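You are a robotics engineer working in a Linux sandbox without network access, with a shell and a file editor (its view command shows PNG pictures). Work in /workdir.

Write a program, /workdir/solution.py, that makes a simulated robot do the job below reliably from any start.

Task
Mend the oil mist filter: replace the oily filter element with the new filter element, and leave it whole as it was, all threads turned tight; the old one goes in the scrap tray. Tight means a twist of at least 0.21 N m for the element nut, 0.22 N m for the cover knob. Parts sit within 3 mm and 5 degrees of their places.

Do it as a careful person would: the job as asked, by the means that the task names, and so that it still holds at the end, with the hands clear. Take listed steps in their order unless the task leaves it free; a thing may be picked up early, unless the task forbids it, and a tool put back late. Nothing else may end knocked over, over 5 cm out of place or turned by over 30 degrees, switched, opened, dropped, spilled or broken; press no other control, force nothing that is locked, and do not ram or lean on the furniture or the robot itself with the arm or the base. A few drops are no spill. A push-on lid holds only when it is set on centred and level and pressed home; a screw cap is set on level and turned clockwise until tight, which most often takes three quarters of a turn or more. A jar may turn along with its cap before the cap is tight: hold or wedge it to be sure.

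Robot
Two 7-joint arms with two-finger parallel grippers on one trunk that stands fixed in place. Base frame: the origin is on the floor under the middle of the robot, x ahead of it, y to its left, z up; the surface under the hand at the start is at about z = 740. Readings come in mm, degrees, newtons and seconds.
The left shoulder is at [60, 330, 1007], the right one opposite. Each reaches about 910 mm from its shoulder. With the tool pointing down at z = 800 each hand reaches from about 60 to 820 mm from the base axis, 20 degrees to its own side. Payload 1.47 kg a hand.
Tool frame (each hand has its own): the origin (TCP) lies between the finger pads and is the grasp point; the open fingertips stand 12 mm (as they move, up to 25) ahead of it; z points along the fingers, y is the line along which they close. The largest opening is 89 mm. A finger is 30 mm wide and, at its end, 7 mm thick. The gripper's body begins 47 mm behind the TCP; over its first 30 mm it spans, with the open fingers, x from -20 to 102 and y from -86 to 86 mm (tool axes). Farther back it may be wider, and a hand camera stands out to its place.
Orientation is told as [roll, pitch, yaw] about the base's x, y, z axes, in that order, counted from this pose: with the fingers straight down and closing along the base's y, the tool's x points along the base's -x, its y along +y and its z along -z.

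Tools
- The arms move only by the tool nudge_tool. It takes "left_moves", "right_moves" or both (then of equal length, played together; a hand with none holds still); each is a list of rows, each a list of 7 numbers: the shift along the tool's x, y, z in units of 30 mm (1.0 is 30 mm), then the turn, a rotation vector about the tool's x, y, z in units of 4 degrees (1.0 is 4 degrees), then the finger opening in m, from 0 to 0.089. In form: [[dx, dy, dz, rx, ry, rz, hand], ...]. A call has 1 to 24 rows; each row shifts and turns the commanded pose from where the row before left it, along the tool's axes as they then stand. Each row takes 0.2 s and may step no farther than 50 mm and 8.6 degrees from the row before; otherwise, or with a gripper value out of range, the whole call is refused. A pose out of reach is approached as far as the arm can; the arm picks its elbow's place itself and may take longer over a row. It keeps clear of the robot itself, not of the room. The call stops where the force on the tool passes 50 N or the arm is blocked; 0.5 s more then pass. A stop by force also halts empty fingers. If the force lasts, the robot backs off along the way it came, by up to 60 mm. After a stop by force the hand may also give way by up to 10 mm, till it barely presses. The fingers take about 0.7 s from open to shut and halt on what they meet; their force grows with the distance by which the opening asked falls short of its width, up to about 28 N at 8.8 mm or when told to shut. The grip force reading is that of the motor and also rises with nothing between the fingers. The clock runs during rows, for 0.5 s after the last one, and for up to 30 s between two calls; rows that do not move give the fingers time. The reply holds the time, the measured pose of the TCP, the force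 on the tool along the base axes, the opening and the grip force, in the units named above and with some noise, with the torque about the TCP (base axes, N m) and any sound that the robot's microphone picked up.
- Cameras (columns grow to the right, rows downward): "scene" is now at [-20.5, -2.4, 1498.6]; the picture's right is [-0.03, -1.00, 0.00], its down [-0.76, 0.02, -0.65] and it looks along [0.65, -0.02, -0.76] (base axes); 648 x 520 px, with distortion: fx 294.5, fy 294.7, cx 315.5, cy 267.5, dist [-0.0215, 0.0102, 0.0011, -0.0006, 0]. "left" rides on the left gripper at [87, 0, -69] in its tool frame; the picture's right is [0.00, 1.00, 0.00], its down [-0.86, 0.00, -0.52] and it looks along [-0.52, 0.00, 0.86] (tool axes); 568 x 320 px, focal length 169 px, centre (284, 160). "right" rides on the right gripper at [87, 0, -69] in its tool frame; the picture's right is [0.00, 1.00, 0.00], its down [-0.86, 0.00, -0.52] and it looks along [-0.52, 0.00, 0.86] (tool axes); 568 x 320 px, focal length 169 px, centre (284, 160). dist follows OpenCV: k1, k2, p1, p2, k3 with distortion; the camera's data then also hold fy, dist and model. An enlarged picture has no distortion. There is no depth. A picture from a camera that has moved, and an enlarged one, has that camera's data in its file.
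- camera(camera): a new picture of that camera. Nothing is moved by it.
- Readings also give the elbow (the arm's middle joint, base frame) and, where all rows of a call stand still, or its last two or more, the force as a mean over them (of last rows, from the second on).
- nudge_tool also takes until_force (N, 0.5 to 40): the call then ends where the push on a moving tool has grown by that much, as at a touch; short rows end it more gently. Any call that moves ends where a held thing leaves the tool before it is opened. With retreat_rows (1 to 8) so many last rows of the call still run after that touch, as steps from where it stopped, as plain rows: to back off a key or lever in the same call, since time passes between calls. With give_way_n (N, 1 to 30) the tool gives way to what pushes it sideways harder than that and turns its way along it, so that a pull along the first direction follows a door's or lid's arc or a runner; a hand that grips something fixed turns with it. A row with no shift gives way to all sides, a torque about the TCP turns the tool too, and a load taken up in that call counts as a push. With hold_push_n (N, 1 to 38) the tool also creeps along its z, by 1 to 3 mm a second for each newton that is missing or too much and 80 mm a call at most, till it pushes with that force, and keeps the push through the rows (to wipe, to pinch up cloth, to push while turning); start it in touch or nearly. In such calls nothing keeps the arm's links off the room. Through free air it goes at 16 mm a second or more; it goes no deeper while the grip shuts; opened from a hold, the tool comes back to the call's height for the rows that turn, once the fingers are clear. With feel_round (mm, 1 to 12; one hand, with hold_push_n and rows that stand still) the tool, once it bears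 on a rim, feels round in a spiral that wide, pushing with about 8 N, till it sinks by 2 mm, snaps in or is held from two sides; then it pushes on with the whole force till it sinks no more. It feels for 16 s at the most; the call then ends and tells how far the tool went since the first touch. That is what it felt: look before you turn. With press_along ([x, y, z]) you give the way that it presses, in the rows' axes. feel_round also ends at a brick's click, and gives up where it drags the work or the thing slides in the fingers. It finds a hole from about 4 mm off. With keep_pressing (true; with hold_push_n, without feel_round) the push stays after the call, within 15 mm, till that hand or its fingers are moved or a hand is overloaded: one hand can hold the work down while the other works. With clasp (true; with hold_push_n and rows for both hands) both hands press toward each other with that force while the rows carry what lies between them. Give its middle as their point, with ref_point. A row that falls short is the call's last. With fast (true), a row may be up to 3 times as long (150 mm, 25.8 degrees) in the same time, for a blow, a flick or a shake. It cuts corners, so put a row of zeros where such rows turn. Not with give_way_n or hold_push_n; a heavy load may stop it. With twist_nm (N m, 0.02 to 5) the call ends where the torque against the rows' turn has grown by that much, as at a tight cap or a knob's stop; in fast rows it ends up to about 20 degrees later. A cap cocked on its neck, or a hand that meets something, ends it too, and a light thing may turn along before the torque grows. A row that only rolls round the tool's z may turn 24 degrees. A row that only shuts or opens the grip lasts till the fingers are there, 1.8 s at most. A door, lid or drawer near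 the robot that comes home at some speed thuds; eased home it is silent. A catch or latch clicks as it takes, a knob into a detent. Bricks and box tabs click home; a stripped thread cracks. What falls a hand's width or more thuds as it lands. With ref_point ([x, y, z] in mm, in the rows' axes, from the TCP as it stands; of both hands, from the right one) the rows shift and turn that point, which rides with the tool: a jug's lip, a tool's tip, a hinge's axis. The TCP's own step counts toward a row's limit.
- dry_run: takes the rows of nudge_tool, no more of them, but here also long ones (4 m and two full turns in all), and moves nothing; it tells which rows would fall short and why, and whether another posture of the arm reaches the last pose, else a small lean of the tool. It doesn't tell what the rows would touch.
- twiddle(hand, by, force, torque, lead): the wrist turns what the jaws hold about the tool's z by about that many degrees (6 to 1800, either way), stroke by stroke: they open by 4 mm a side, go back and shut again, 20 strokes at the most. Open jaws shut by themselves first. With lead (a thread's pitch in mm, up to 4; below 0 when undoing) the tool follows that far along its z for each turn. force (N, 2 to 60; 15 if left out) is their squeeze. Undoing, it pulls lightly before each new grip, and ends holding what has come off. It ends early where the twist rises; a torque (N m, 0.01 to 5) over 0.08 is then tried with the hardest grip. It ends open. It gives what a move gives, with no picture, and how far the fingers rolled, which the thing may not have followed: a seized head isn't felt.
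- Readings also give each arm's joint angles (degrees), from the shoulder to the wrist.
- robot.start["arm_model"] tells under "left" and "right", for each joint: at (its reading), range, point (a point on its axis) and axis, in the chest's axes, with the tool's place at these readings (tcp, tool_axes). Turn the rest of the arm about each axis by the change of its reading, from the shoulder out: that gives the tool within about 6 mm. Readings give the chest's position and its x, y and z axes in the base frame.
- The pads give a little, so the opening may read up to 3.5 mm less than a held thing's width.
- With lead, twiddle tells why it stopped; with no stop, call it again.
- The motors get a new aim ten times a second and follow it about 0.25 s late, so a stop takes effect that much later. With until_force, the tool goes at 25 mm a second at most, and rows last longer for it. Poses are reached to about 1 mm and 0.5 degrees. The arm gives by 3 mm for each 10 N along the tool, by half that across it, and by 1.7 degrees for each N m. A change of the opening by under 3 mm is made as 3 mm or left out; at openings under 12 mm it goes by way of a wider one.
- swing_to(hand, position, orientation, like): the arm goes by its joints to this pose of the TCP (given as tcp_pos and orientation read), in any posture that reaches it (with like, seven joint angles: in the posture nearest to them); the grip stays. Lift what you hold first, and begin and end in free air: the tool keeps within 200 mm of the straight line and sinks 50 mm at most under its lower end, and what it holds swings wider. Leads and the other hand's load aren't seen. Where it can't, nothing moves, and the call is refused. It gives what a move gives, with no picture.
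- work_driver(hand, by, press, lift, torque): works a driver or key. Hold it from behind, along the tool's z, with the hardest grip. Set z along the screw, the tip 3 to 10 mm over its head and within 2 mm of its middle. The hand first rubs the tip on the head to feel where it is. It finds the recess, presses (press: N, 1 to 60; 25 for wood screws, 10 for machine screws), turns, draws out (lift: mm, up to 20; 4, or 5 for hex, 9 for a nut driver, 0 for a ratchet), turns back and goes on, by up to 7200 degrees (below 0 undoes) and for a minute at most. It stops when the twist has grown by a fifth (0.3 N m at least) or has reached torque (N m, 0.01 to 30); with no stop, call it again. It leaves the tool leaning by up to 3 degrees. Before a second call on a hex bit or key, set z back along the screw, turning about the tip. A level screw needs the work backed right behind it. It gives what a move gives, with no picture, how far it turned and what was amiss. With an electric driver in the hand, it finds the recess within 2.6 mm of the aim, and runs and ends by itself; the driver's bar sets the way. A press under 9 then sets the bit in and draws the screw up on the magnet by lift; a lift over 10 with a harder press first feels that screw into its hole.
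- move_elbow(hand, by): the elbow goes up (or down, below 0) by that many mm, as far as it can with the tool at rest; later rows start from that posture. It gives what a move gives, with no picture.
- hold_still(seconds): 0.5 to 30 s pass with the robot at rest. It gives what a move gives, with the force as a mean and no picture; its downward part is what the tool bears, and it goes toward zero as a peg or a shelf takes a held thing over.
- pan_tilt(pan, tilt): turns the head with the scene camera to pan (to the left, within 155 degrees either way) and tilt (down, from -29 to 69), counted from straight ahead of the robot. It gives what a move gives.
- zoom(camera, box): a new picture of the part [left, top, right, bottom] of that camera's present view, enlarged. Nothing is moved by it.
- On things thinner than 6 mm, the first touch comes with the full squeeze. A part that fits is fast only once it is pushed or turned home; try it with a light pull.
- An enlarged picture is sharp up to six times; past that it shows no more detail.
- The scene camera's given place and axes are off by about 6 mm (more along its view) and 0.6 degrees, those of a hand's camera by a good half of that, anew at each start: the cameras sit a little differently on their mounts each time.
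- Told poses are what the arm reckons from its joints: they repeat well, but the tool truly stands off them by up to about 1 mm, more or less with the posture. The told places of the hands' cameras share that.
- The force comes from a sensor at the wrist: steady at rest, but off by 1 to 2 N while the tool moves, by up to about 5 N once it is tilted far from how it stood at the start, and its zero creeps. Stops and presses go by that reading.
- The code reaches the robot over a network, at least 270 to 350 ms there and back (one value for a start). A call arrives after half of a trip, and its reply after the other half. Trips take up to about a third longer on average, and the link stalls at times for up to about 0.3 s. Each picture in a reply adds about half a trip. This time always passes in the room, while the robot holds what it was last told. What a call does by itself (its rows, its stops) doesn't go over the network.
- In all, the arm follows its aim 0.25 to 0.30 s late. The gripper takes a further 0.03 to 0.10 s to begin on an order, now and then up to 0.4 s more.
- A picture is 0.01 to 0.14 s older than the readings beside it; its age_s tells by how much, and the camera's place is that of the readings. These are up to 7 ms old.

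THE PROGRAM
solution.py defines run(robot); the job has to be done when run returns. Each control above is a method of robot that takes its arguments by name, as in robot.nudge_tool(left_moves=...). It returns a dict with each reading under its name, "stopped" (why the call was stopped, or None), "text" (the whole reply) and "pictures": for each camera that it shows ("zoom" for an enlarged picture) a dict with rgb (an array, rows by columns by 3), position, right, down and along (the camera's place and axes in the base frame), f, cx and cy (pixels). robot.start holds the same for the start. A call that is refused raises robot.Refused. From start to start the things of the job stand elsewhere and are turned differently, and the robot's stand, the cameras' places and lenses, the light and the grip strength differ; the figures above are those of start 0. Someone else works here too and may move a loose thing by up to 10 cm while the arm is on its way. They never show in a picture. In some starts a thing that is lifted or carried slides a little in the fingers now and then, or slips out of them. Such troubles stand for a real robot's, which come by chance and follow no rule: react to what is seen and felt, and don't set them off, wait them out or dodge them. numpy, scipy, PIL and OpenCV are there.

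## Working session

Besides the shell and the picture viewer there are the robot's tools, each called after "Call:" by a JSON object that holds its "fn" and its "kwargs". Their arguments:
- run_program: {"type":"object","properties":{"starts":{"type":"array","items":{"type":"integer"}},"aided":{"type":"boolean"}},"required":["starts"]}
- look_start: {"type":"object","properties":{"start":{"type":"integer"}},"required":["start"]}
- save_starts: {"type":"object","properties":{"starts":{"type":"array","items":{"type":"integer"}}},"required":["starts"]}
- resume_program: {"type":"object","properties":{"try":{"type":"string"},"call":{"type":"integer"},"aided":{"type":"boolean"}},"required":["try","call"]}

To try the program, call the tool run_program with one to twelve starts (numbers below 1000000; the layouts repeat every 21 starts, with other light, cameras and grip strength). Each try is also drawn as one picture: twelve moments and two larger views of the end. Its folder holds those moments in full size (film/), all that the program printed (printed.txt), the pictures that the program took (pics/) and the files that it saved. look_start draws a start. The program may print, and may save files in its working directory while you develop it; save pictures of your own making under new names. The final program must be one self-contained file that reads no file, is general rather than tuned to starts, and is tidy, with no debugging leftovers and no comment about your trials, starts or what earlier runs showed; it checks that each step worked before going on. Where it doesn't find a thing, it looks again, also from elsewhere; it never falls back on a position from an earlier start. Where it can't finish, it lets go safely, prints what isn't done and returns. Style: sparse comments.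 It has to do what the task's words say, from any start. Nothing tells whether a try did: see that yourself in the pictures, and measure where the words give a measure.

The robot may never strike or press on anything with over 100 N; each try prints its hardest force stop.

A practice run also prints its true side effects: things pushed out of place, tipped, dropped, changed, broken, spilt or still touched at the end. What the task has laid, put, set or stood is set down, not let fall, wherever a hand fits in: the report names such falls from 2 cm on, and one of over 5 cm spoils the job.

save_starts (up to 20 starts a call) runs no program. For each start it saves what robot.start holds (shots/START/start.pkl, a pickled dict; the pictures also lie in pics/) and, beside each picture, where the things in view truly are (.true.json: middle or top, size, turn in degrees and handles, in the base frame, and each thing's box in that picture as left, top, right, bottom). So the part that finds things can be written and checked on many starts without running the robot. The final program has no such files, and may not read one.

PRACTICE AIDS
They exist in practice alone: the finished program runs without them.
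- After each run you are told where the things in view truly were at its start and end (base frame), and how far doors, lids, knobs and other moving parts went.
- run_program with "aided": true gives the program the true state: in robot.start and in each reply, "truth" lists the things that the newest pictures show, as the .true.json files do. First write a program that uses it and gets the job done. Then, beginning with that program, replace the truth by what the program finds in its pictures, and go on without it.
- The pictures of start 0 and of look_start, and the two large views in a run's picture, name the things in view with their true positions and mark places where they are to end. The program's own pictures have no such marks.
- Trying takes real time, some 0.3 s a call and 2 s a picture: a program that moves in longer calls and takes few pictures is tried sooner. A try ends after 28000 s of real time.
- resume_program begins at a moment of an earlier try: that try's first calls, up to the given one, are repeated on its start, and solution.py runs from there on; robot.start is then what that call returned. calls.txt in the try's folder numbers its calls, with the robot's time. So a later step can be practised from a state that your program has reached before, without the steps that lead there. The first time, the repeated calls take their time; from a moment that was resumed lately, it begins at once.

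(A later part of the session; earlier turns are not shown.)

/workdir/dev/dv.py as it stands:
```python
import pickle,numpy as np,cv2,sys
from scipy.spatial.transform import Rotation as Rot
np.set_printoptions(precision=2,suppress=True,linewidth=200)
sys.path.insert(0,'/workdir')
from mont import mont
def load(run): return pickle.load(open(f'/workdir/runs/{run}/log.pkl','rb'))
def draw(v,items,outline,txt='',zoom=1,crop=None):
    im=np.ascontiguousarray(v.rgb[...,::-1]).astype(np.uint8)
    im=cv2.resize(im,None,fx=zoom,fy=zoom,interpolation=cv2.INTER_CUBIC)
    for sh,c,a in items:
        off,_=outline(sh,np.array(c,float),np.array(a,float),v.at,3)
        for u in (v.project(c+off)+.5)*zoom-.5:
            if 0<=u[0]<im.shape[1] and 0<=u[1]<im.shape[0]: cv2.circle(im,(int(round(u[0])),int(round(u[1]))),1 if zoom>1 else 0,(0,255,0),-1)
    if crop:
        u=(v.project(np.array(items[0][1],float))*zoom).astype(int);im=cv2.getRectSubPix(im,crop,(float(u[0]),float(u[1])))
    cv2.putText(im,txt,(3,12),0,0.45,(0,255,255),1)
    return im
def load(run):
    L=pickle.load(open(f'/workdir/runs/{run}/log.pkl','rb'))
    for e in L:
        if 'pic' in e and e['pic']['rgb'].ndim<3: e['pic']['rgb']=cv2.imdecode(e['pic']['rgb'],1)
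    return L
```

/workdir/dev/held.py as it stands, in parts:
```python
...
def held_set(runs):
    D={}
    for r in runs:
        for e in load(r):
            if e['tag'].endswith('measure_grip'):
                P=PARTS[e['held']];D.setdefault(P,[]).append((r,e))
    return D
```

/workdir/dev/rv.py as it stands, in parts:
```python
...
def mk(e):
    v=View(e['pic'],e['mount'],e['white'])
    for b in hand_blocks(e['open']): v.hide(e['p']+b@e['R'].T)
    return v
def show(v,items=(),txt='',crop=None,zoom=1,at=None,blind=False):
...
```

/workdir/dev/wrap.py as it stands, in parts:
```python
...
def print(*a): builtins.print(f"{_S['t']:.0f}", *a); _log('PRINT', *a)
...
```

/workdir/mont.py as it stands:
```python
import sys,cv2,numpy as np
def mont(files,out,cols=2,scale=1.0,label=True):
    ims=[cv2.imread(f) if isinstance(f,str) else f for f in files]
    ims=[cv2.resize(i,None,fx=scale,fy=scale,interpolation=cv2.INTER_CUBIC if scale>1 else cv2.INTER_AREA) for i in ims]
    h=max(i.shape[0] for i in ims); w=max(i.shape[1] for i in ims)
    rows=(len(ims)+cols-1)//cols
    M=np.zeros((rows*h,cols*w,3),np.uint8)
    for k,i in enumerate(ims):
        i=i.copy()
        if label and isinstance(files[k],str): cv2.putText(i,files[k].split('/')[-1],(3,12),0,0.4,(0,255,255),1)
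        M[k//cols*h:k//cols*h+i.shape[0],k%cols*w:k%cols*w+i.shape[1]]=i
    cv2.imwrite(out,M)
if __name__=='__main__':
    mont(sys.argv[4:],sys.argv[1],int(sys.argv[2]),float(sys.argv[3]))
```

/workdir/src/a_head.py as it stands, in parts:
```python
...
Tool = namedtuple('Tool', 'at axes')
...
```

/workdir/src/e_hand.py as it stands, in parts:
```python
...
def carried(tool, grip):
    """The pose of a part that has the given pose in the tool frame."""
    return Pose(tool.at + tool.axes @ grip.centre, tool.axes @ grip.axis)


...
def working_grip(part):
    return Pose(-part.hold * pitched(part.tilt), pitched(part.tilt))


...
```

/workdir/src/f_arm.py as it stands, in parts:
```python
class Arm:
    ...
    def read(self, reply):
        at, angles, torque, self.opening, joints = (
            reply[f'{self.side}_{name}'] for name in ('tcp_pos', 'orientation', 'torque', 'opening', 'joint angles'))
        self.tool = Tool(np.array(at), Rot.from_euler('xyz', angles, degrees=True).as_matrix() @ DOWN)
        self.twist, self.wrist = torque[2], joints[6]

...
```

```bash
cd /workdir && cat src/h_job.py; cat dev/wrap.py
```

```text
class Mover:
    """Moves one arm at a time over the bench, and picks up and puts down parts."""

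    def __init__(self, robot):
        self.left, self.right = Arm(robot, 'left'), Arm(robot, 'right')
        self.arm, self.bench = None, None

    def use(self, arm):
        if arm is not self.arm:
            (self.right if arm is self.left else self.left).retire()
            self.arm = arm
            arm.enter()

    def hover(self, tool):
        """The pose straight over this one that just clears everything near it."""
        return raised(tool, max(20 - clearance(self.bench.relief(margin=25), tool, self.arm.points()), 0))

    def route(self, goal):
        """Waypoints from the hand's pose to over the goal, at a height that clears everything between."""
        arm, stops = self.arm, [self.arm.aim, goal]
        relief, points = self.bench.relief(margin=15), arm.points()
        if norm((goal.at - arm.aim.at)[:2]) > 30:
            relief = np.maximum(relief, BOARD + 85)
        if abs(arm.spin(goal) - arm.spin(arm.aim)) > 160:
            middle = between(*stops, 0.5).at
            stops.insert(1, Tool(middle, facing(arm.bearing(middle))))
        path = [between(a, b, share) for a, b in zip(stops, stops[1:]) for share in np.linspace(0, 1, 25)]
        height = max(tool.at[2] - clearance(relief, tool, points) for tool in path) + 16
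        return [raised(tool, max(height - tool.at[2], 0)) for tool in stops]

    def travel(self, goal):
        """Goes to the goal; near the board it feels its way, as things there may have been moved."""
        arm, route = self.arm, self.route(goal)
        lowest = goal.at[2] + (arm.points() @ goal.axes[2]).min()
        spare = np.clip(BOARD + 100 - lowest, 0, route[-1].at[2] - goal.at[2])
        arm.move(*route, raised(goal, spare), step=30 if arm.held else 45)
        if spare > 0 and arm.feel(goal.at[2], step=5):
            raise Trouble('something is in the way')

    def vantage(self, point, side=0.0, back=50.0, height=200.0):
        """A pose from which the hand's camera sees the point."""
        arm = self.arm
        out = heading(arm.bearing(point))
        at = point - back * out + side * np.cross(UP, out) + height * UP
        away = norm((at - arm.shoulder)[:2])
        excess = away - np.clip(away, 280, 650)
        at -= excess * heading(arm.bearing(at))
        return self.hover(Tool(at, facing(arm.bearing(at), np.clip(25 + excess / 6, 0, 60))))

    def choose_grasp(self, part, pose, working):
        """The best grasp that is clear of other things and in reach, or None."""
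        arm, relief, refused = self.arm, self.bench.relief(without=part), []
        options = grasps(arm, part, pose, working)
        for gap in (part.gap, part.gap - 8):
            points = hand_points(gap, 2 * part.radius)
            for _, tool, grip in options:
                if len(refused) > 12 or clearance(relief, tool, points) < 0 or any(tool.axes is r for r in refused):
                    continue
                if arm.reaches([*self.route(tool), tool]):
                    return Grasp(tool, grip, gap)
                refused.append(tool.axes)
        return None

    def reach_round(self, grasp):
        """Brings the open fingers down round a part."""
        arm, z = self.arm, grasp.tool.at[2]
        arm.gap = min(grasp.gap, 89)
        self.travel(self.hover(grasp.tool))
        if arm.feel(z) and arm.tool.at[2] > z + 3.5:
            raise Trouble('the fingers met something on the way to it')
        arm.settle(raised(grasp.tool, max(arm.aim.at[2] - z, 0)))

    def lift(self):
        arm = self.arm
        top = self.hover(arm.aim).at[2]
        if arm.feel(arm.aim.at[2] + 8, step=2, force=8) or arm.feel(max(top, arm.aim.at[2] + 1), step=5, force=8):
            raise Trouble('it is stuck')

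    def pick(self, part, grasp):
        self.reach_round(grasp)
        self.arm.shut_on(part, grasp.grip)
        del self.bench.poses[part]
        self.lift()

    def resting(self, spot, bearing):
        """The tool that stands the held part on the spot, or lays it there if it cannot stand."""
        arm = self.arm
        axes = facing(bearing, upright_lean(pitch_of(arm.grip))[1])
        tool = holding(spot, axes, arm.grip)
        return raised(tool, spot[2] - tool.at[2] - (arm.points() @ axes[2]).min())

    def choose_place(self, spots, costs):
        arm, relief = self.arm, self.bench.relief(margin=5)
        points = np.vstack([arm.points(), hand_points(min(arm.held.gap, 89))])
        options = [(costs[k], spots[k], arm.bearing(spots[k]) + spin) for k in np.argsort(costs)[:120]
                   for spin in (0, 30, -30, 60, -60, 90, -90)]
        options = [(cost + arm.strain(tool), spot, bearing, tool) for cost, spot, bearing in options
                   for tool in [self.resting(spot, bearing)]]
        clear = (option for option in sorted(options, key=lambda option: option[0])
                 if option[0] < np.inf and clearance(relief, option[3], points) > -1)
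        for _, (_, spot, bearing, tool) in zip(range(12), clear):
            if arm.reaches([*self.route(tool), tool]):
                return spot, bearing
        raise Trouble('there is no place to put it')

    def put_down(self, spots, costs):
        """Sets the held part down on one of the spots, and tells whether the floor was where it should be."""
        arm, part = self.arm, self.arm.held
        spot, bearing = self.choose_place(spots, costs)
        self.travel(self.hover(self.resting(spot, bearing)))
        arm.measure_grip()
        tool = self.resting(spot, bearing)
        self.travel(self.hover(tool))
        touched = arm.feel(tool.at[2] + 8, step=5) or arm.feel(tool.at[2] - 20, step=2.5)
        if not touched or arm.tool.at[2] > tool.at[2] + 16:
            self.bench.bare &= norm((BENCH - spot)[..., :2]) > 50
            self.lift()
            return False
        centre, axis = carried(tool, arm.grip)
        self.bench.poses[part] = Pose(np.array([*centre[:2], spot[2] + part.depth(axis[2])]), snapped(part, axis))
        arm.release(part.gap)
        arm.move(self.hover(arm.aim), step=25)
        return True

    def park(self):
        for _ in range(3):
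            part = self.arm.held
            standing = upright_lean(pitch_of(self.arm.grip))[0] != 90
            spots, costs = self.bench.free_spots(12 + (part.girth if standing else part.size + 10))
            if self.put_down(spots, costs + np.maximum(norm((spots - self.left.shoulder)[:, :2]) - 600, 0) / 3):
                return
        raise Trouble('it could not be set down')

    def let_go(self):
        """Lowers what the hand holds onto whatever is under it, opens the hand and takes it up."""
        arm = self.arm
        try:
            if arm.held:
                arm.feel(TABLE)
        except Slipped:
            pass
        arm.release(max(arm.opening + 16, 60))
        arm.play(arm.rows([raised(arm.aim, max(980 - arm.aim.at[2], 0))], 25))


class Finder(Mover):
    """Keeps the knowledge of the bench up to date by looking."""

    def survey(self):
        """Finds the filter, board, tray and new element, and calibrates the left camera on the knob."""
        self.use(self.left)
        arm, places = self.left, grid(np.arange(350, 900, 3.0), np.arange(-300, 600, 3.0), [BOARD])
        filter_at = board = tray = None
        for x, y in ((520, 132), (440, 250), (540, -20), (580, 330)):
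            at = np.array([x, y, 1070])
            arm.move(Tool(at, facing(arm.bearing(at), 35)), rest=1)
            view = arm.look_wide()
            if filter_at is None:
                scores = match([view], FILTER_SHAPE, places, np.tile(UP, (len(places), 1)), 2)
                filter_at = places[scores.argmax()] if scores.max() > 0.12 else None
            if filter_at is not None:
                board, tray = board or find_board(view, filter_at), tray or find_tray(view)
            if board and tray:
                break
        else:
            raise Trouble('the filter, its board or the scrap tray is not to be seen')
        bench = self.bench = Bench(filter_at, board, tray, find_bare(view))
        bench.mask(view, NEW)
        for pose in resting_poses(view, NEW, bench.floor_points(), 1):
            bench.poses[NEW] = Pose(pose.centre, snapped(NEW, pose.axis))
        self.travel(self.vantage(filter_at + [0, 180, 0], back=170, height=300))
        bench.bare |= find_bare(arm.look())
        self.calibrate_camera()

    def calibrate_camera(self):
        arm, bench = self.left, self.bench
        for _ in range(3):
            knob, bearing = bench.seat(KNOB).centre, arm.bearing(bench.filter_at)
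            self.travel(self.vantage(knob, back=90, height=130))
            views = [arm.look(knob - 28 * UP, 130)]
            arm.move(Tool(knob + 57 * UP, facing(bearing)))
            for angle in (0, 120, -240):
                arm.play(arm.roll_rows(angle) + arm.rest_rows(1))
                views.append(arm.look(knob, 80))
            filter_at, mount, score = calibrate(views, bench.filter_at)
            if score > 0.1:
                arm.mount = mount
                bench.move_filter(filter_at)
                arm.play(arm.roll_rows(120))
                return
        raise Trouble('the cover knob cannot be made out')

    def locate_filter(self):
        """Looks straight down on the filter, which is loose and may have shifted, and returns that view."""
        arm, bench = self.arm, self.bench
        stack = sorted(bench.stack(), key=lambda part: -part.seat)
        shape = HOUSING_SHAPE if KNOB in stack else HOUSING_SHAPE + ROD_SHAPE
        for part in stack[:1]:
            shape += part.shape.raised(bench.poses[part].centre[2] - bench.filter_at[2])
        for reach in (10, 120, 10):
            axes = facing(arm.bearing(bench.filter_at), arm.held.tilt if arm.held else stack[0].tilt if stack else 0)
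            over = self.hover(Tool(bench.filter_at, axes))
            back = max((axes @ CAMERA.at) @ heading(arm.bearing(over.at)) - 10, 70 if arm.held else 0)
            self.travel(Tool(over.at - back * heading(arm.bearing(over.at)), axes))
            view = arm.look(bench.filter_at + 90 * UP, 100 + 2 * reach)
            if arm.held:
                view.hide(part_points(arm.held, carried(arm.tool, arm.grip)))
            near = best_upright([view], shape, bench.filter_at, reach, 1 + reach / 60)[0]
            pose = fit_pose([view], shape, Pose(near, UP), (2, 2, 0.01), 0.01)
            if score_of([view], HOUSING_SHAPE, pose) > 0.12:
                bench.move_filter(pose.centre)
                if reach == 10:
                    return view
        raise Trouble('the housing cannot be made out')

    def locate_tray(self):
        arm, bench = self.arm, self.bench
        for side, back in ((0, 140), (100, 220), (-100, 220), (0, 20)):
            self.travel(self.vantage(bench.tray.centre, side, back, 230))
            tray = find_tray(arm.look())
            if tray:
                bench.tray = tray
                return
        raise Trouble('the scrap tray is not to be seen')

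    def confirm(self, part, pose):
        """Looks whether the part is still at or close to this pose, and returns its pose if so."""
        arm, bench = self.arm, self.bench
        if bench.on_rod(pose):
            view, pose = self.locate_filter(), bench.poses[part]
        else:
            grasp = bench.stands(part, pose) and self.choose_grasp(part, pose, True)
            if not grasp:
                self.travel(self.vantage(pose.centre))
                return self.examine(part, pose.centre)
            arm.gap = min(grasp.gap, 89)
            self.travel(self.hover(grasp.tool))
            view = arm.look(pose.centre, 60 + 2 * part.size)
            near = best_upright([view], part.shape, pose.centre, 14, 1.0)[0]
            pose = Pose(fit_pose([view], part.shape, Pose(near, UP), (2, 2, 0.01), 0.01).centre, UP)
        return pose if score_of([view], part.shape, pose) > 0.15 else None

    def examine(self, part, near):
        """Looks from here and from two more places for the part in any pose near the point."""
        arm, bench, size = self.arm, self.bench, 110 + part.size
        rise = min(150, BOARD + 215 - near[2]) if norm((near - bench.filter_at)[:2]) < 110 else 25
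        views = [arm.look(near, size)]
        pose = any_pose(views, part, near, rise)
        if score_of(views, part.shape, pose) < 0.15:
            return None
        for side in (-70, 70):
            self.travel(self.vantage(pose.centre, side, height=max(970 - pose.centre[2], 130)))
            views.append(arm.look(pose.centre, size))
        centre, axis = pose = any_pose(views, part, near, rise)
        if score_of(views, part.shape, pose) < 0.18:
            return None
        pose = Pose(centre, snapped(part, axis))
        if bench.stands(part, Pose(centre, np.abs(pose.axis))):
            centre[2] = bench.floor(centre) + part.half
        return pose

    def search(self, part):
        arm, bench = self.arm, self.bench
        arm.gap = 89
        for shift in ((0, 0), (0, 250), (0, -250), (130, 0), (-170, 0), (-170, -300), (-170, 300)):
            tool = self.vantage(bench.filter_at + [*shift, 0], back=90, height=290)
            self.travel(tool)
            view = arm.look_wide()
            bench.mask(view, part)
            nears = [pose.centre for pose in resting_poses(view, part, bench.floor_points(), 3)]
            if not any(shift):
                nears.insert(min(len(nears), 1), bench.seat(part).centre)
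            for near in nears:
                self.travel(tool)
                pose = self.examine(part, near)
                if pose:
                    return pose
        raise Trouble('it is not to be found')

    def find(self, part):
        self.use(self.left)
        pose = self.bench.poses.get(part)
        pose = pose and self.confirm(part, pose)
        if not pose:
            self.bench.poses.pop(part, None)
            pose = self.search(part)
        self.bench.poses[part] = pose
        return pose


class Job(Finder):
    """The steps of the job. Each acts once on where its part is seen, and tells whether nothing was left to do."""

    def __init__(self, robot):
        super().__init__(robot)
        self.seated, self.tight = set(), set()

    def achieve(self, step, part):
        for _ in range(14):
            pose = self.find(part)
            try:
                if step(part, pose):
                    return
            except (Trouble, self.arm.robot.Refused) as trouble:
                print(f'{part.name}: {trouble}')
                self.let_go()
        raise Trouble('it keeps going wrong')

    def remove(self, part, pose):
        bench = self.bench
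        if bench.on_rod(pose):
            self.take_off(part, pose)
            self.park()
        elif bench.stands(part, pose) and not bench.in_tray(pose) and self.choose_grasp(part, pose, True):
            return True
        else:
            self.stand_up(part, pose)
        return False

    def scrap(self, part, pose):
        bench = self.bench
        if not bench.on_rod(pose):
            self.locate_tray()
            if bench.in_tray(pose):
                return True
        if self.take(part, pose):
            self.locate_tray()
            offsets = grid((0, -15, 15), (0, -8, 8), [4 - bench.tray.half[2]])
            if not self.put_down(bench.tray.centre + offsets @ bench.tray.axes.T, norm(offsets[:, :2])):
                self.park()
        return False

    def fit(self, part, pose):
        if not self.bench.on_rod(pose):
            self.seated.discard(part)
            if self.take(part, pose) and not self.put_on_rod(part):
                self.lift()
                self.park()
        elif part not in self.seated:
            self.remove(part, pose)
        elif part.thread and part not in self.tight:
            self.tighten(part, pose)
        else:
            return True
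        return False

    def take(self, part, pose):
        """Takes the part in its working grip and returns True, or else works towards making that possible."""
        grasp = pose.axis[2] == 1 and self.choose_grasp(part, pose, True)
        if grasp:
            self.pick(part, grasp)
        else:
            self.stand_up(part, pose)
        return bool(grasp)

    def stand_up(self, part, pose):
        """Moves a part that lies badly to a free spot, and turns it by up to a quarter towards upright."""
        grasp = self.choose_grasp(part, pose, False)
        if not grasp and grasps(self.right, part, pose, False):
            self.use(self.right)
            self.travel(self.vantage(pose.centre))
            grasp = self.choose_grasp(part, self.examine(part, pose.centre) or pose, False)
        if not grasp:
            raise Trouble('there is no way to grasp it')
        self.pick(part, grasp)
        self.park()

    def screwing_grasp(self, part, centre):
        grip = working_grip(part)
        return Grasp(holding(centre, facing(self.arm.bearing(centre)), grip), grip, part.gap)

    def comes_free(self):
        """Pulls lightly on the held part. If it holds, the hand goes back down."""
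        arm, start = self.arm, self.arm.aim
        before = arm.tool.at[2]
        arm.move(raised(start, 4), rest=3)
        if arm.tool.at[2] > before + 2.2:
            return True
        arm.move(start)
        return False

    def wind_back(self, part, wrist):
        """Opens the fingers, rolls the wrist to this angle and grips again. Returns the torque's zero."""
        arm = self.arm
        arm.release(2 * part.radius + 10)
        arm.play(arm.roll_rows(arm.wrist - wrist))
        zero = arm.twist
        arm.shut_on(part, working_grip(part))
        return zero

    def take_off(self, part, pose):
        arm = self.arm
        self.seated.discard(part)
        self.tight.discard(part)
        if not part.thread or pose.axis[2] < 1:
            grasp = self.choose_grasp(part, pose, pose.axis[2] == 1) or self.choose_grasp(part, pose, False)
            if not grasp:
                raise Trouble('there is no way to grasp it')
            return self.pick(part, grasp)
        self.reach_round(self.screwing_grasp(part, pose.centre))
        for _ in range(14):
            self.wind_back(part, -150)
            arm.play(arm.roll_rows(-300) + [[0, 0, -PITCH * 300 / 360, 0, 0, 0, 0]] + arm.rest_rows(1))
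            self.bench.poses[part] = Pose(self.bench.poses[part].centre + PITCH * 300 / 360 * UP, UP)
            if self.comes_free():
                del self.bench.poses[part]
                return self.lift()
        raise Trouble('it does not come off its thread')

    def put_on_rod(self, part):
        """Lowers the held part onto the rod and starts its thread, if it has one. Tells whether that worked."""
        arm, bench = self.arm, self.bench
        self.locate_filter()
        seat = bench.seat(part, part.thread).centre
        bearing = arm.bearing(seat) + (140 if part.thread else 0)
        self.travel(self.hover(holding(seat, facing(bearing, pitch_of(arm.grip)), arm.grip)))
        arm.measure_grip()
        goal = holding(seat, facing(bearing, pitch_of(arm.grip)), arm.grip)
        if abs(pitch_of(arm.grip) - part.tilt) > 12 or clearance(bench.relief(), goal, hand_points(2 * part.radius)) < -2:
            return False
        if not self.insert(goal, 6 if part.thread else 15) or part.thread and not self.catch_thread():
            return False
        bench.poses[part] = bench.seat(part, max(part.thread - 0.8, 0))
        self.seated.add(part)
        arm.release(part.gap)
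        arm.move(self.hover(arm.aim), step=25)
        return True

    def insert(self, goal, lead):
        """Lowers the tool to the goal, aiming afresh `lead` over it. Where it catches on an edge, it tries all round."""
        arm, height = self.arm, self.hover(goal).at[2] - goal.at[2]
        for offset in [np.zeros(3), *1.2 * heading(np.arange(0, 360, 60)), *2.4 * heading(np.arange(30, 390, 45))]:
            tool = Tool(goal.at + offset, goal.axes)
            arm.settle(raised(tool, height))
            if height <= lead or not arm.feel(goal.at[2] + lead):
                arm.settle(raised(tool, min(lead, height)))
                arm.feel(goal.at[2] - 10, step=2)
            height = arm.tool.at[2] - goal.at[2]
            if height < 2.2:
                return True
            height += 4
            arm.move(raised(arm.aim, 4))
        return False

    def catch_thread(self):
        """Turns the held part about its own axis under a light push, and tells whether its thread took."""
        arm = self.arm
        start = raised(arm.aim, -1.5)
        centre = carried(start, arm.grip).centre
        arm.move(start, *(holding(centre - PITCH * angle / 360 * UP, turn(UP, -angle) @ start.axes, arm.grip)
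                          for angle in range(8, 281, 8)))
        arm.move(raised(arm.aim, 1.5), rest=2)
        return not self.comes_free()

    def tighten(self, part, pose):
        arm, bench = self.arm, self.bench
        self.reach_round(self.screwing_grasp(part, bench.seat(part, 1).centre))
        for _ in range(12):
            self.wind_back(part, 150)
            bench.poses[part] = bench.seat(part, max(pose.centre[2] - bench.seat(part).centre[2] - 0.83, 0))
            pose = bench.poses[part]
            if arm.play(arm.roll_rows(300, 12.5), twist_nm=0.15) and self.nip_up(part) > 0.26:
                self.tight.add(part)
                bench.poses[part] = bench.seat(part)
                break
        else:
            self.seated.discard(part)
        arm.release(part.gap)
        arm.move(self.hover(arm.aim), step=25)

    def nip_up(self, part):
        """Turns the part in small steps till it is well tight, and returns the highest twist felt."""
        arm, peak = self.arm, 0.0
        zero = self.wind_back(part, arm.wrist + 90 if arm.wrist < -60 else arm.wrist + 15)
        for step in range(24):
            arm.play(arm.roll_rows(3) + arm.rest_rows(2))
            peak = max(peak, arm.twist - zero)
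            if peak > 0.33 or step > 4 and peak < 0.08:
                break
        return peak


def run(robot):
    job = Job(robot)
    steps = [(f'take off the {part.name}', job.remove, part) for part in (KNOB, COVER, NUT, DISC)]
    steps += [(f'put the {OLD.name} in the scrap tray', job.scrap, OLD)]
    steps += [(f'fit the {part.name}', job.fit, part) for part in (NEW, DISC, NUT, COVER, KNOB)]
    try:
        job.survey()
        while steps:
            job.achieve(*steps[0][1:])
            steps.pop(0)
        print('The filter is mended.')
    except (Trouble, robot.Refused) as trouble:
        print(f'Stopped: {trouble}. Not done: ' + '; '.join(step[0] for step in steps) + '.')
        job.let_go()
    job.arm.retire()


# ---------------- practice-only logging ----------------
import pickle, builtins, time, traceback, functools
np.set_printoptions(precision=2, suppress=True, linewidth=250)
_LF = open('log.txt', 'w'); _LOG = []; _TR = {}; _S = dict(depth=0, t=0, job=None, stack=[])
_NAME = {'oily element': 'oily filter element', 'new element': 'new filter element'}
def _log(*a): builtins.print(f"{_S['t']:6.1f}", ' ' * _S['depth'], *a, file=_LF, flush=True)
def print(*a): builtins.print(f"{_S['t']:.0f}", *a); _log('PRINT', *a)
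def _fmt(x):
    if isinstance(x, Part): return x.name
    if isinstance(x, Tool): return f"T{x.at.round(1)} b{bearing_of(x.axes[:, 1]) + 90:.0f} t{np.degrees(np.arcsin(x.axes[2, 0])):.0f}"
    if isinstance(x, Pose): return f"P{x.centre.round(1)} a{x.axis.round(2)}"
    if isinstance(x, Grasp): return f"G({_fmt(x.tool)} {x.grip.centre.round(1)} p{pitch_of(x.grip):.0f} gap{x.gap})"
    if isinstance(x, np.ndarray): return str(x.round(2)) if x.size < 8 else '[..]'
    if isinstance(x, (tuple, list)): return '(' + ' '.join(map(_fmt, x[:4])) + ')'
    if isinstance(x, float): return f'{x:.2f}'
    if isinstance(x, (View, Shape, Arm)) or callable(x): return '.'
    return str(x)
def _truth(part):
    o = _TR.get(_NAME.get(part.name, part.name))
    return f" TRUE {o['centre']} yaw{o['yaw']} tilt{o['tilt']} @{o['t']}" if o else ''
def _trace(owner, name, enter=True):
    fn = getattr(owner, name) if isinstance(owner, type) else owner[name]
    @functools.wraps(fn)
    def g(*a, **k):
        txt = name + ' ' + ' '.join(_fmt(x) for x in a if not isinstance(x, (Mover, Arm)))
        if enter: _log('>', txt)
        _S['depth'] += 1; _S['stack'].append(name)
        try: r = fn(*a, **k)
        finally: _S['depth'] -= 1; _S['stack'].pop()
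        part = [x for x in a if isinstance(x, Part)]
        extra = ''
        if name == 'measure_grip': extra = f" grip{a[0].grip.centre} p{pitch_of(a[0].grip):.1f} world {_fmt(carried(a[0].tool, a[0].grip))}"; part = [a[0].held]
        if name == 'locate_filter': extra = f" {a[0].bench.filter_at} TRUE {_TR.get('mist filter housing', {}).get('centre')}"
        if name in ('settle', 'feel'): extra = f" at {a[0].tool.at.round(1)} f{_S['f']}"
        if r is not None or extra or not enter: _log('<' if enter else '=', name if enter else txt, '->', _fmt(r) + extra + (_truth(part[0]) if part else ''))
        return r
    setattr(owner, name, g) if isinstance(owner, type) else owner.__setitem__(name, g)
for _n in 'survey calibrate_camera locate_filter locate_tray confirm examine search find achieve take_off put_on_rod insert catch_thread tighten nip_up stand_up pick park put_down let_go reach_round lift'.split(): _trace(Job, _n)
for _n in 'choose_grasp choose_place comes_free'.split(): _trace(Job, _n, False)
for _n in 'settle feel measure_grip'.split(): _trace(Arm, _n, False)
for _n in 'calibrate any_pose resting_poses'.split(): _trace(globals(), _n, False)
_score = score_of
def score_of(views, shape, pose):
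    r = _score(views, shape, pose)
    if _S['stack'][-1] != 'any_pose': _log(f'score {r:.2f}', _fmt(pose))
    return r
class _Robot:
    def __init__(s, r): s.r, s.start, s.Refused, s.n = r, r.start, r.Refused, 0
    def __getattr__(s, name):
        def call(**k):
            if name == 'nudge_tool' and 'fault' in globals(): k = fault(k) or k
            r = getattr(s.r, name)(**k); s.n += 1; _S['t'] = r.get('clock', _S['t'])
            if r.get('pictures'):
                for o in r.get('truth') or []: _TR[o['name']] = dict(o, t=_S['t'])
            h = 'right' if 'right_moves' in k or k.get('hand') == 'right' else 'left'
            if name == 'dry_run':
                if 'short' in r['text']: _log('  dry', r['text'][:150])
            elif 'clock' in r:
                _S['f'] = np.array(r.get(h + '_mean force', r[h + '_wrist_force'])).round(1)
                ex = [l[:110] for l in r['text'].split('\n') if not l.startswith(('left', 'right', 'chest', 'head', 'clock'))]
                _log(f" #{s.n} n{len(k.get(h + '_moves', []))}", r[h + '_tcp_pos'], r[h + '_orientation'], 'f', _S['f'], 'tq', r[h + '_torque'][2], 'op', r[h + '_opening'], 'q7', r[h + '_joint angles'][6], *ex)
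            return r
        return call
_view = Arm.view
def _v(self, picture):
    v = _view(self, picture)
    _LOG.append(dict(tag='/'.join(_S['stack'][1:]), t=_S['t'], pic=dict(picture, position=v.told_at, rgb=cv2.imencode('.png', np.clip(picture['rgb'], 0, 255).astype(np.uint8))[1]),
                     p=self.tool.at, R=self.tool.axes, open=self.opening, mount=self.mount, white=self.white, held=self.held and self.held.name, grip=self.grip and tuple(self.grip), truth=list(_TR.values())))
    _log(f'  pic {len(_LOG) - 1}')
    return v
Arm.view = _v
_init = Job.__init__
def _i(self, robot): _init(self, robot); _S['job'] = self
Job.__init__ = _i
_run = run
def run(robot):
    try: _run(_Robot(robot))
    except Exception: _log(traceback.format_exc()); builtins.print(traceback.format_exc()[-600:])
    finally: pickle.dump(_LOG, open('log.pkl', 'wb'))
```

```bash
cd /workdir && cat dev/rv.py dev/held.py dev/lg.sh; ls; ls dev; ls runs 2>/dev/null | tail -20
```

```text
import glob
exec(open('dev/dv.py').read())
for f in sorted(glob.glob('src/*.py')): exec(open(f).read())
PARTS={p.name:p for p in(KNOB,COVER,NUT,DISC,OLD,NEW)}
TN={'oily element':'oily filter element','new element':'new filter element'}
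def truth(e,name):
    for o in e['truth'] or []:
        if o['name']==TN.get(name,name):return o
def mk(e):
    v=View(e['pic'],e['mount'],e['white'])
    for b in hand_blocks(e['open']): v.hide(e['p']+b@e['R'].T)
    return v
def show(v,items=(),txt='',crop=None,zoom=1,at=None,blind=False):
    im=np.ascontiguousarray(v.rgb[...,::-1]).astype(np.uint8)
    if blind: im[v.blind>0]//=2;im[v.blind>0,2]+=60
    im=cv2.resize(im,None,fx=zoom,fy=zoom,interpolation=cv2.INTER_CUBIC)
    for (shape,pose),col in zip(items,[(0,255,0),(0,0,255),(255,255,0)]):
        m=shape.marks(3.);p,t,s=outline(m,np.array(pose[0],float)[None],np.array(pose[1],float)[None],v.at)
        for u in (v.project(p[0][s[0]&(m[6]<0)])+.5)*zoom-.5:
            if 0<=u[0]<im.shape[1] and 0<=u[1]<im.shape[0]: cv2.circle(im,(int(round(u[0])),int(round(u[1]))),1,col,-1)
    if crop:
        u=v.project(np.array(items[0][1][0] if at is None else at,float))*zoom;u=np.clip(u,np.array(crop)/2,np.array(im.shape[1::-1])-np.array(crop)/2);im=cv2.getRectSubPix(im,crop,(float(int(u[0])),float(int(u[1]))))
    cv2.putText(im,txt,(3,14),0,0.5,(0,255,255),1);return im
exec(open('dev/rv.py').read())
def held_set(runs):
    D={}
    for r in runs:
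        for e in load(r):
            if e['tag'].endswith('measure_grip'):
                P=PARTS[e['held']];D.setdefault(P,[]).append((r,e))
    return D
#!/bin/bash
# lg.sh run from to [v]: log lines in a time window; v keeps the call lines
awk -v a=$2 -v b=$3 '$1>=a && $1<=b' /workdir/runs/$1/log.txt | { [ "$4" = v ] && cat || grep -v -E ' #[0-9]+ n| pic [0-9]'; } | sed -E 's/ +/ /g; s/\[ /[/g; s/ \]/]/g; s/ a\[-?0\. -?0\. 1\.\]//g; s/stopped in row ([0-9]+) \(left hand\): the/STOP\1/; s/force on the tool changed.*/uf/; s/-> None//' | cut -c1-${W:-170}
build.sh
dev
mont.py
pics
runs
shots
solution.py
src
start0
tab.py
base.py
cal2_006_start0.pkl
cal2_006_start13.pkl
cal2_006_start5.pkl
cal9.pkl
cal_006_start0.pkl
cal_006_start10.pkl
cal_006_start13.pkl
cal_006_start5.pkl
ds.py
dv.py
e1.py
e2.py
e3.py
e4.py
e5.py
e6.py
fl.sh
held.py
kin.py
lg.sh
pose9.pkl
rv.py
show.py
t1.py
t10.py
t11.py
t2.py
t3.py
t4.py
t5.py
t6.py
t7.py
t8.py
t9.py
vis.py
vis2.py
wrap.py
008_start0
008_start1
008_start2
008_start3
008_start4
009_start0
009_start1
009_start10
009_start13
009_start17
009_start18
009_start2
009_start3
009_start5
009_start7
009_start8
009_start9
010_start0
010_start2
010_start5
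```

```bash
cd /workdir && cat dev/dv.py; ls runs/010_start0
```

```text
import pickle,numpy as np,cv2,sys
from scipy.spatial.transform import Rotation as Rot
np.set_printoptions(precision=2,suppress=True,linewidth=200)
sys.path.insert(0,'/workdir')
from mont import mont
def load(run): return pickle.load(open(f'/workdir/runs/{run}/log.pkl','rb'))
def draw(v,items,outline,txt='',zoom=1,crop=None):
    im=np.ascontiguousarray(v.rgb[...,::-1]).astype(np.uint8)
    im=cv2.resize(im,None,fx=zoom,fy=zoom,interpolation=cv2.INTER_CUBIC)
    for sh,c,a in items:
        off,_=outline(sh,np.array(c,float),np.array(a,float),v.at,3)
        for u in (v.project(c+off)+.5)*zoom-.5:
            if 0<=u[0]<im.shape[1] and 0<=u[1]<im.shape[0]: cv2.circle(im,(int(round(u[0])),int(round(u[1]))),1 if zoom>1 else 0,(0,255,0),-1)
    if crop:
        u=(v.project(np.array(items[0][1],float))*zoom).astype(int);im=cv2.getRectSubPix(im,crop,(float(u[0]),float(u[1])))
    cv2.putText(im,txt,(3,12),0,0.45,(0,255,255),1)
    return im
def load(run):
    L=pickle.load(open(f'/workdir/runs/{run}/log.pkl','rb'))
    for e in L:
        if 'pic' in e and e['pic']['rgb'].ndim<3: e['pic']['rgb']=cv2.imdecode(e['pic']['rgb'],1)
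    return L
calls.txt
film
film.png
log.pkl
log.txt
pics
printed.txt
solution.py
```

```bash
cd /workdir && W=200 dev/lg.sh 010_start0 0 420
```

```text
 0.0 > survey 
 10.1 = resting_poses . new element [..] 1 -> (P[686. -14. 780.] a[-0. -0. -1.]) TRUE [687.0, -18.0, 780.0] yaw30.0 tilt0 @10.1
 22.1 > calibrate_camera 
 35.7 score 0.62 P[590.1 179.9 908.]
 35.7 score 0.36 P[590.1 179.9 908.]
 35.7 score 0.65 P[590.1 179.9 908.]
 35.7 score 0.64 P[590.1 179.9 908.]
 35.7 = calibrate (. . . .) [590. 180. 750.] -> ([590.07 179.89 749.53] [-0.87 0.73 -2.57 0.05 0.49 0.15] 0.36)
 38.7 > achieve . cover knob
 38.7 > find cover knob
 38.7 > confirm cover knob P[590.1 179.9 908.]
 38.7 > locate_filter 
 40.4 score 0.44 P[589.7 180. 749.5]
 40.4 < locate_filter -> . [589.69 180. 749.53] TRUE [590.0, 180.0, 828.0]
 40.4 score 0.62 P[589.7 180. 908.]
 40.4 < confirm -> P[589.7 180. 908.] TRUE [590.0, 180.0, 908.0] yaw-90.0 tilt0 @40.4
 40.4 < find -> P[589.7 180. 908.] TRUE [590.0, 180.0, 908.0] yaw-90.0 tilt0 @40.4
 40.4 > take_off cover knob P[589.7 180. 908.]
 40.4 > reach_round G(T[589.7 180. 924.7] b-16 t0 [-0. -0. 16.7] p0 gap52)
 45.7 = feel 924.73 -> False at [589.6 180. 924.7] f[0.2 0.1 0.]
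 47.1 = settle T[589.7 180. 924.7] b-16 t0  at [589.6 179.9 924.6] f[0. 0.1 -0.]
 58.9 = comes_free -> False
 71.9 = comes_free -> False
 84.7 = comes_free -> False
 97.4 = comes_free -> False
 109.9 = comes_free -> False
 122.5 = comes_free -> False
 135.8 = comes_free -> False
 147.7 = comes_free -> True
 147.7 > lift 
 149.4 = feel 943.40 -> False at [589.6 180.2 943.3] f[0. 0. -0.4]
 150.8 = feel 954.20 -> False at [590.3 180.1 953.8] f[0. 0. -0.6]
 150.8 > park 
 150.8 > put_down [..] [..]
 150.8 = choose_place [..] [..] -> ([580. 40. 750.] -29.15)
 161.2 = feel 810.22 -> False at [580.9 40.4 809.] f[0.2 -0.1 -0.3]
 161.2 score 0.44 P[581. 40.3 792.7]
 161.2 = measure_grip  grip[-0.04 0. 16.5] p0.1 world P[581. 40.3 792.7] TRUE [581.0, 40.0, 794.0] yaw-8.0 tilt0 @161.2
 165.8 = feel 785.00 -> False at [581.2 39.7 784.4] f[0.1 0.1 -0.4]
 169.3 = feel 757.00 -> True at [581.6 39.5 776.2] f[0.1 -0.1 0.4]
 172.1 < put_down -> True
 172.1 > find cover knob
 172.1 > confirm cover knob P[580. 40. 760.5]
 172.1 = choose_grasp cover knob P[580. 40. 760.5] True -> G(T[580. 40. 777.2] b-29 t0 [-0. -0. 16.7] p0 gap52) TRUE [581.0, 40.0, 794.0] yaw-8.0 tilt0 @161.2
 174.1 score 0.52 P[581.9 39.2 760.5]
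 174.1 < confirm -> P[581.9 39.2 760.5] TRUE [582.0, 39.0, 760.0] yaw-8.0 tilt0 @174.1
 174.1 < find -> P[581.9 39.2 760.5] TRUE [582.0, 39.0, 760.0] yaw-8.0 tilt0 @174.1
 174.1 = choose_grasp cover knob P[581.9 39.2 760.5] True -> G(T[581.9 39.2 777.2] b-29 t0 [-0. -0. 16.7] p0 gap52) TRUE [582.0, 39.0, 760.0] yaw-8.0 tilt0 @174.1
 174.1 > achieve . filter cover
 174.1 > find filter cover
 174.1 > confirm filter cover P[589.7 180. 849.5]
 174.1 > locate_filter 
 177.4 score 0.50 P[589.7 180. 749.5]
 177.4 < locate_filter -> . [589.69 180. 749.53] TRUE [590.0, 180.0, 828.0]
 177.4 score 0.41 P[589.7 180. 849.5]
 177.4 < confirm -> P[589.7 180. 849.5] TRUE [590.0, 180.0, 850.0] yaw-90.0 tilt0 @177.4
 177.4 < find -> P[589.7 180. 849.5] TRUE [590.0, 180.0, 850.0] yaw-90.0 tilt0 @177.4
 177.4 > take_off filter cover P[589.7 180. 849.5]
 177.4 = choose_grasp filter cover P[589.7 180. 849.5] True -> G(T[589.7 180. 879.5] b-16 t45 [-21.2 -0. 21.2] p45 gap84) TRUE [590.0, 180.0, 850.0] yaw-90.0 tilt0 @177.4
 177.4 > pick filter cover G(T[589.7 180. 879.5] b-16 t45 [-21.2 -0. 21.2] p45 gap84)
 177.4 > reach_round G(T[589.7 180. 879.5] b-16 t45 [-21.2 -0. 21.2] p45 gap84)
 186.1 = feel 879.53 -> False at [588.6 180.2 879.1] f[0.4 -0.1 -0.1]
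 190.5 = settle T[589.7 180. 879.5] b-16 t45  at [589.5 179.6 879.3] f[0.5 -0. -0.3]
 192.5 > lift 
 194.2 = feel 887.53 -> False at [589.5 179.5 887.4] f[0.5 -0.3 -1.3]
 199.9 = feel 1005.00 -> False at [589.5 179.9 1006.2] f[0.9 -0.3 -1.1]
 199.9 > park 
 199.9 > put_down [..] [..]
 199.9 = choose_place [..] [..] -> ([620. 320. 750.] -1.02)
 207.7 = feel 848.00 -> False at [619.9 319.4 849.6] f[0.6 0. -1.1]
 207.7 score 0.37 P[623.8 319.4 811.4] a[-0.14 0.01 0.99]
 207.7 = measure_grip  grip[-23.69 0. 29.57] p36.8 world P[623.8 319.4 811.4] a[-0.14 0.01 0.99] TRUE [620.0, 319.0, 820.0] yaw-75.0 tilt0 @207.7
 211.3 = feel 855.87 -> False at [620.8 319.7 857.5] f[0.4 -0.2 -1.2]
 212.8 = feel 843.87 -> False at [621. 319.9 845.4] f[0.5 0.1 -1.]
 216.8 = feel 815.87 -> True at [621.1 319.7 831.] f[0.4 0. 0.2]
 219.7 < put_down -> True
 219.7 > find filter cover
 219.7 > confirm filter cover P[620. 320. 798.]
 219.7 = choose_grasp filter cover P[620. 320. 798.] True -> G(T[620. 320. 828.] b-1 t45 [-21.2 -0. 21.2] p45 gap84) TRUE [620.0, 319.0, 820.0] yaw-75.0 tilt0 @207.7
 221.7 score 0.55 P[611.7 319.7 798.]
 221.7 < confirm -> P[611.7 319.7 798.] TRUE [611.0, 320.0, 798.0] yaw-75.0 tilt0 @221.7
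 221.7 < find -> P[611.7 319.7 798.] TRUE [611.0, 320.0, 798.0] yaw-75.0 tilt0 @221.7
 221.7 = choose_grasp filter cover P[611.7 319.7 798.] True -> G(T[611.7 319.7 828.] b-1 t45 [-21.2 -0. 21.2] p45 gap84) TRUE [611.0, 320.0, 798.0] yaw-75.0 tilt0 @221.7
 221.7 > achieve . element nut
 221.7 > find element nut
 221.7 > confirm element nut P[589.7 180. 877.5]
 221.7 > locate_filter 
 225.3 score 0.62 P[589.7 180. 749.5]
 225.3 < locate_filter -> . [589.73 180.01 749.53] TRUE [590.0, 180.0, 828.0]
 225.3 score 0.63 P[589.7 180. 877.5]
 225.3 < confirm -> P[589.7 180. 877.5] TRUE [590.0, 180.0, 878.0] yaw-90.0 tilt0 @225.3
 225.3 < find -> P[589.7 180. 877.5] TRUE [590.0, 180.0, 878.0] yaw-90.0 tilt0 @225.3
 225.3 > take_off element nut P[589.7 180. 877.5]
 225.3 > reach_round G(T[589.7 180. 897.2] b-16 t0 [-0. -0. 19.7] p0 gap44)
 231.3 = feel 897.23 -> False at [589.8 179.6 897.4] f[0.2 -0.2 0.3]
 237.1 = settle T[589.7 180. 897.2] b-16 t0  at [589.8 179.6 897.7] f[0.2 -0.3 0.]
 249.2 = comes_free -> False
 263.0 = comes_free -> False
 275.7 = comes_free -> False
 288.2 = comes_free -> False
 300.8 = comes_free -> False
 313.2 = comes_free -> False
 325.7 = comes_free -> False
 337.1 = comes_free -> True
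 337.1 > lift 
 338.8 = feel 915.90 -> False at [589.1 180.1 916.] f[-0.2 -0.4 -1.]
 341.2 = feel 954.70 -> False at [589.1 180.1 955.6] f[-0.1 -0.5 -0.7]
 341.2 > park 
 341.2 > put_down [..] [..]
 341.2 = choose_place [..] [..] -> ([500. 300. 750.] -33.90)
 351.4 = feel 842.53 -> False at [499.2 299.6 842.2] f[-0.2 -0.2 -0.7]
 351.4 score 0.56 P[497.8 300.6 822.4] a[0.04 -0.03 1.]
 351.4 = measure_grip  grip[-2.05 0. 20.04] p2.8 world P[497.8 300.6 822.4] a[0.04 -0.03 1.] TRUE [499.0, 300.0, 824.0] yaw-137.0 tilt0 @351.4
 356.8 = feel 786.11 -> False at [500.5 298.5 785.7] f[0.2 -0.4 -0.6]
 360.1 = feel 758.11 -> True at [500.5 297.9 776.6] f[0.1 -0.5 -0.5]
 362.9 < put_down -> True
 362.9 > find element nut
 362.9 > confirm element nut P[500. 300. 758.]
 362.9 = choose_grasp element nut P[500. 300. 758.] True -> G(T[500. 300. 777.7] b-34 t0 [-0. -0. 19.7] p0 gap44) TRUE [499.0, 300.0, 824.0] yaw-137.0 tilt0 @351.4
 364.8 score 0.63 P[501.8 297.3 758.]
 364.8 < confirm -> P[501.8 297.3 758.] TRUE [502.0, 297.0, 758.0] yaw-137.0 tilt0 @364.8
 364.8 < find -> P[501.8 297.3 758.] TRUE [502.0, 297.0, 758.0] yaw-137.0 tilt0 @364.8
 364.8 = choose_grasp element nut P[501.8 297.3 758.] True -> G(T[501.8 297.3 777.7] b-34 t0 [-0. -0. 19.7] p0 gap44) TRUE [502.0, 297.0, 758.0] yaw-137.0 tilt0 @364.8
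 364.8 > achieve . pressure disc
 364.8 > find pressure disc
 364.8 > confirm pressure disc P[589.7 180. 865.5]
 364.8 > locate_filter 
 367.8 score 0.65 P[589.8 180.2 749.5]
 367.8 < locate_filter -> . [589.76 180.15 749.53] TRUE [590.0, 180.0, 828.0]
 367.8 score 0.66 P[589.8 180.2 865.5]
 367.8 < confirm -> P[589.8 180.2 865.5] TRUE [590.0, 180.0, 866.0] yaw-90.0 tilt0 @367.8
 367.8 < find -> P[589.8 180.2 865.5] TRUE [590.0, 180.0, 866.0] yaw-90.0 tilt0 @367.8
 367.8 > take_off pressure disc P[589.8 180.2 865.5]
 367.8 = choose_grasp pressure disc P[589.8 180.2 865.5] True -> G(T[589.8 180.2 886.4] b-16 t0 [-0. -0. 20.9] p0 gap60) TRUE [590.0, 180.0, 866.0] yaw-90.0 tilt0 @367.8
 367.8 > pick pressure disc G(T[589.8 180.2 886.4] b-16 t0 [-0. -0. 20.9] p0 gap60)
 367.8 > reach_round G(T[589.8 180.2 886.4] b-16 t0 [-0. -0. 20.9] p0 gap60)
 375.1 = feel 886.43 -> False at [589.4 179.7 886.7] f[-0.1 -0.3 -0.1]
 381.0 = settle T[589.8 180.2 886.4] b-16 t0  at [589.9 180.1 886.8] f[0. -0.4 -0.1]
 382.7 > lift 
 384.4 = feel 894.43 -> False at [590.1 180.3 895.1] f[0.1 -0.5 -0.6]
 387.7 = feel 951.90 -> False at [590. 180.5 952.6] f[0.1 -0.2 -0.4]
 387.7 > park 
 387.7 > put_down [..] [..]
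 387.7 = choose_place [..] [..] -> ([540. 400. 750.] 8.30)
 394.2 = feel 842.61 -> False at [541. 400.2 842.7] f[0.1 -0.6 -0.7]
 394.2 score 0.66 P[540.2 400. 820.7] a[-0.01 -0. 1.]
 394.2 = measure_grip  grip[-0.81 0. 21.93] p-0.8 world P[540.2 400. 820.7] a[-0.01 -0. 1.] TRUE [541.0, 400.0, 822.0] yaw-66.0 tilt0 @394.2
 400.0 = feel 783.92 -> False at [542.1 400.5 783.8] f[-0.1 -0.4 -0.5]
 403.6 = feel 755.92 -> True at [542.7 400.3 775.] f[-0.1 -0.2 0.1]
 406.3 < put_down -> True
 406.3 > find pressure disc
 406.3 > confirm pressure disc P[540. 400. 754.]
 406.3 = choose_grasp pressure disc P[540. 400. 754.] True -> G(T[540. 400. 774.9] b8 t0 [-0. -0. 20.9] p0 gap60) TRUE [541.0, 400.0, 822.0] yaw-66.0 tilt0 @394.2
 408.2 score 0.65 P[542.7 400.2 754.]
 408.2 < confirm -> P[542.7 400.2 754.] TRUE [542.0, 400.0, 754.0] yaw-66.0 tilt0 @408.2
 408.2 < find -> P[542.7 400.2 754.] TRUE [542.0, 400.0, 754.0] yaw-66.0 tilt0 @408.2
 408.2 = choose_grasp pressure disc P[542.7 400.2 754.] True -> G(T[542.7 400.2 774.9] b8 t0 [-0. -0. 20.9] p0 gap60) TRUE [542.0, 400.0, 754.0] yaw-66.0 tilt0 @408.2
 408.2 > achieve . oily element
 408.2 > find oily element
 408.2 > confirm oily element P[589.8 180.2 831.5]
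 408.2 > locate_filter 
 412.4 score 0.65 P[590. 179.8 749.5]
 412.4 < locate_filter -> . [590.05 179.77 749.53] TRUE [590.0, 180.0, 828.0]
 412.4 score 0.47 P[590. 179.8 831.5]
 412.4 < confirm -> P[590. 179.8 831.5] TRUE [590.0, 180.0, 832.0] yaw-90.0 tilt0 @412.4
 412.4 < find -> P[590. 179.8 831.5] TRUE [590.0, 180.0, 832.0] yaw-90.0 tilt0 @412.4
 412.4 = choose_grasp oily element P[590. 179.8 831.5] True -> G(T[590. 179.8 851.5] b-16 t45 [-14.1 -0. 14.1] p45 gap62) TRUE [590.0, 180.0, 832.0] yaw-90.0 tilt0 @412.4
 412.4 > pick oily element G(T[590. 179.8 851.5] b-16 t45 [-14.1 -0. 14.1] p45 gap62)
 412.4 > reach_round G(T[590. 179.8 851.5] b-16 t45 [-14.1 -0. 14.1] p45 gap62)
```

```bash
cd /workdir && cat > dev/h1.py <<'EOF'
exec(open('dev/held.py').read())
D=held_set(['010_start0','010_start2','010_start5'])
ims=[]
for P,L in D.items():
    print(P.name,len(L))
    for r,e in L[:1]+L[-1:]:
        v=mk(e);tool=Tool(e['p'],e['R'])
        ims.append(show(v,[(P.shape,carried(tool,working_grip(P)))],f'{r[4:]} {P.name} t{e["t"]:.0f}',blind=False))
cv2.imwrite('pics/h1.png',np.vstack([np.hstack(ims[k:k+3]) for k in range(0,12,3)]))
EOF
python3 dev/h1.py
```

```text
cover knob 10
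filter cover 12
element nut 6
pressure disc 6
oily element 3
new element 5
```

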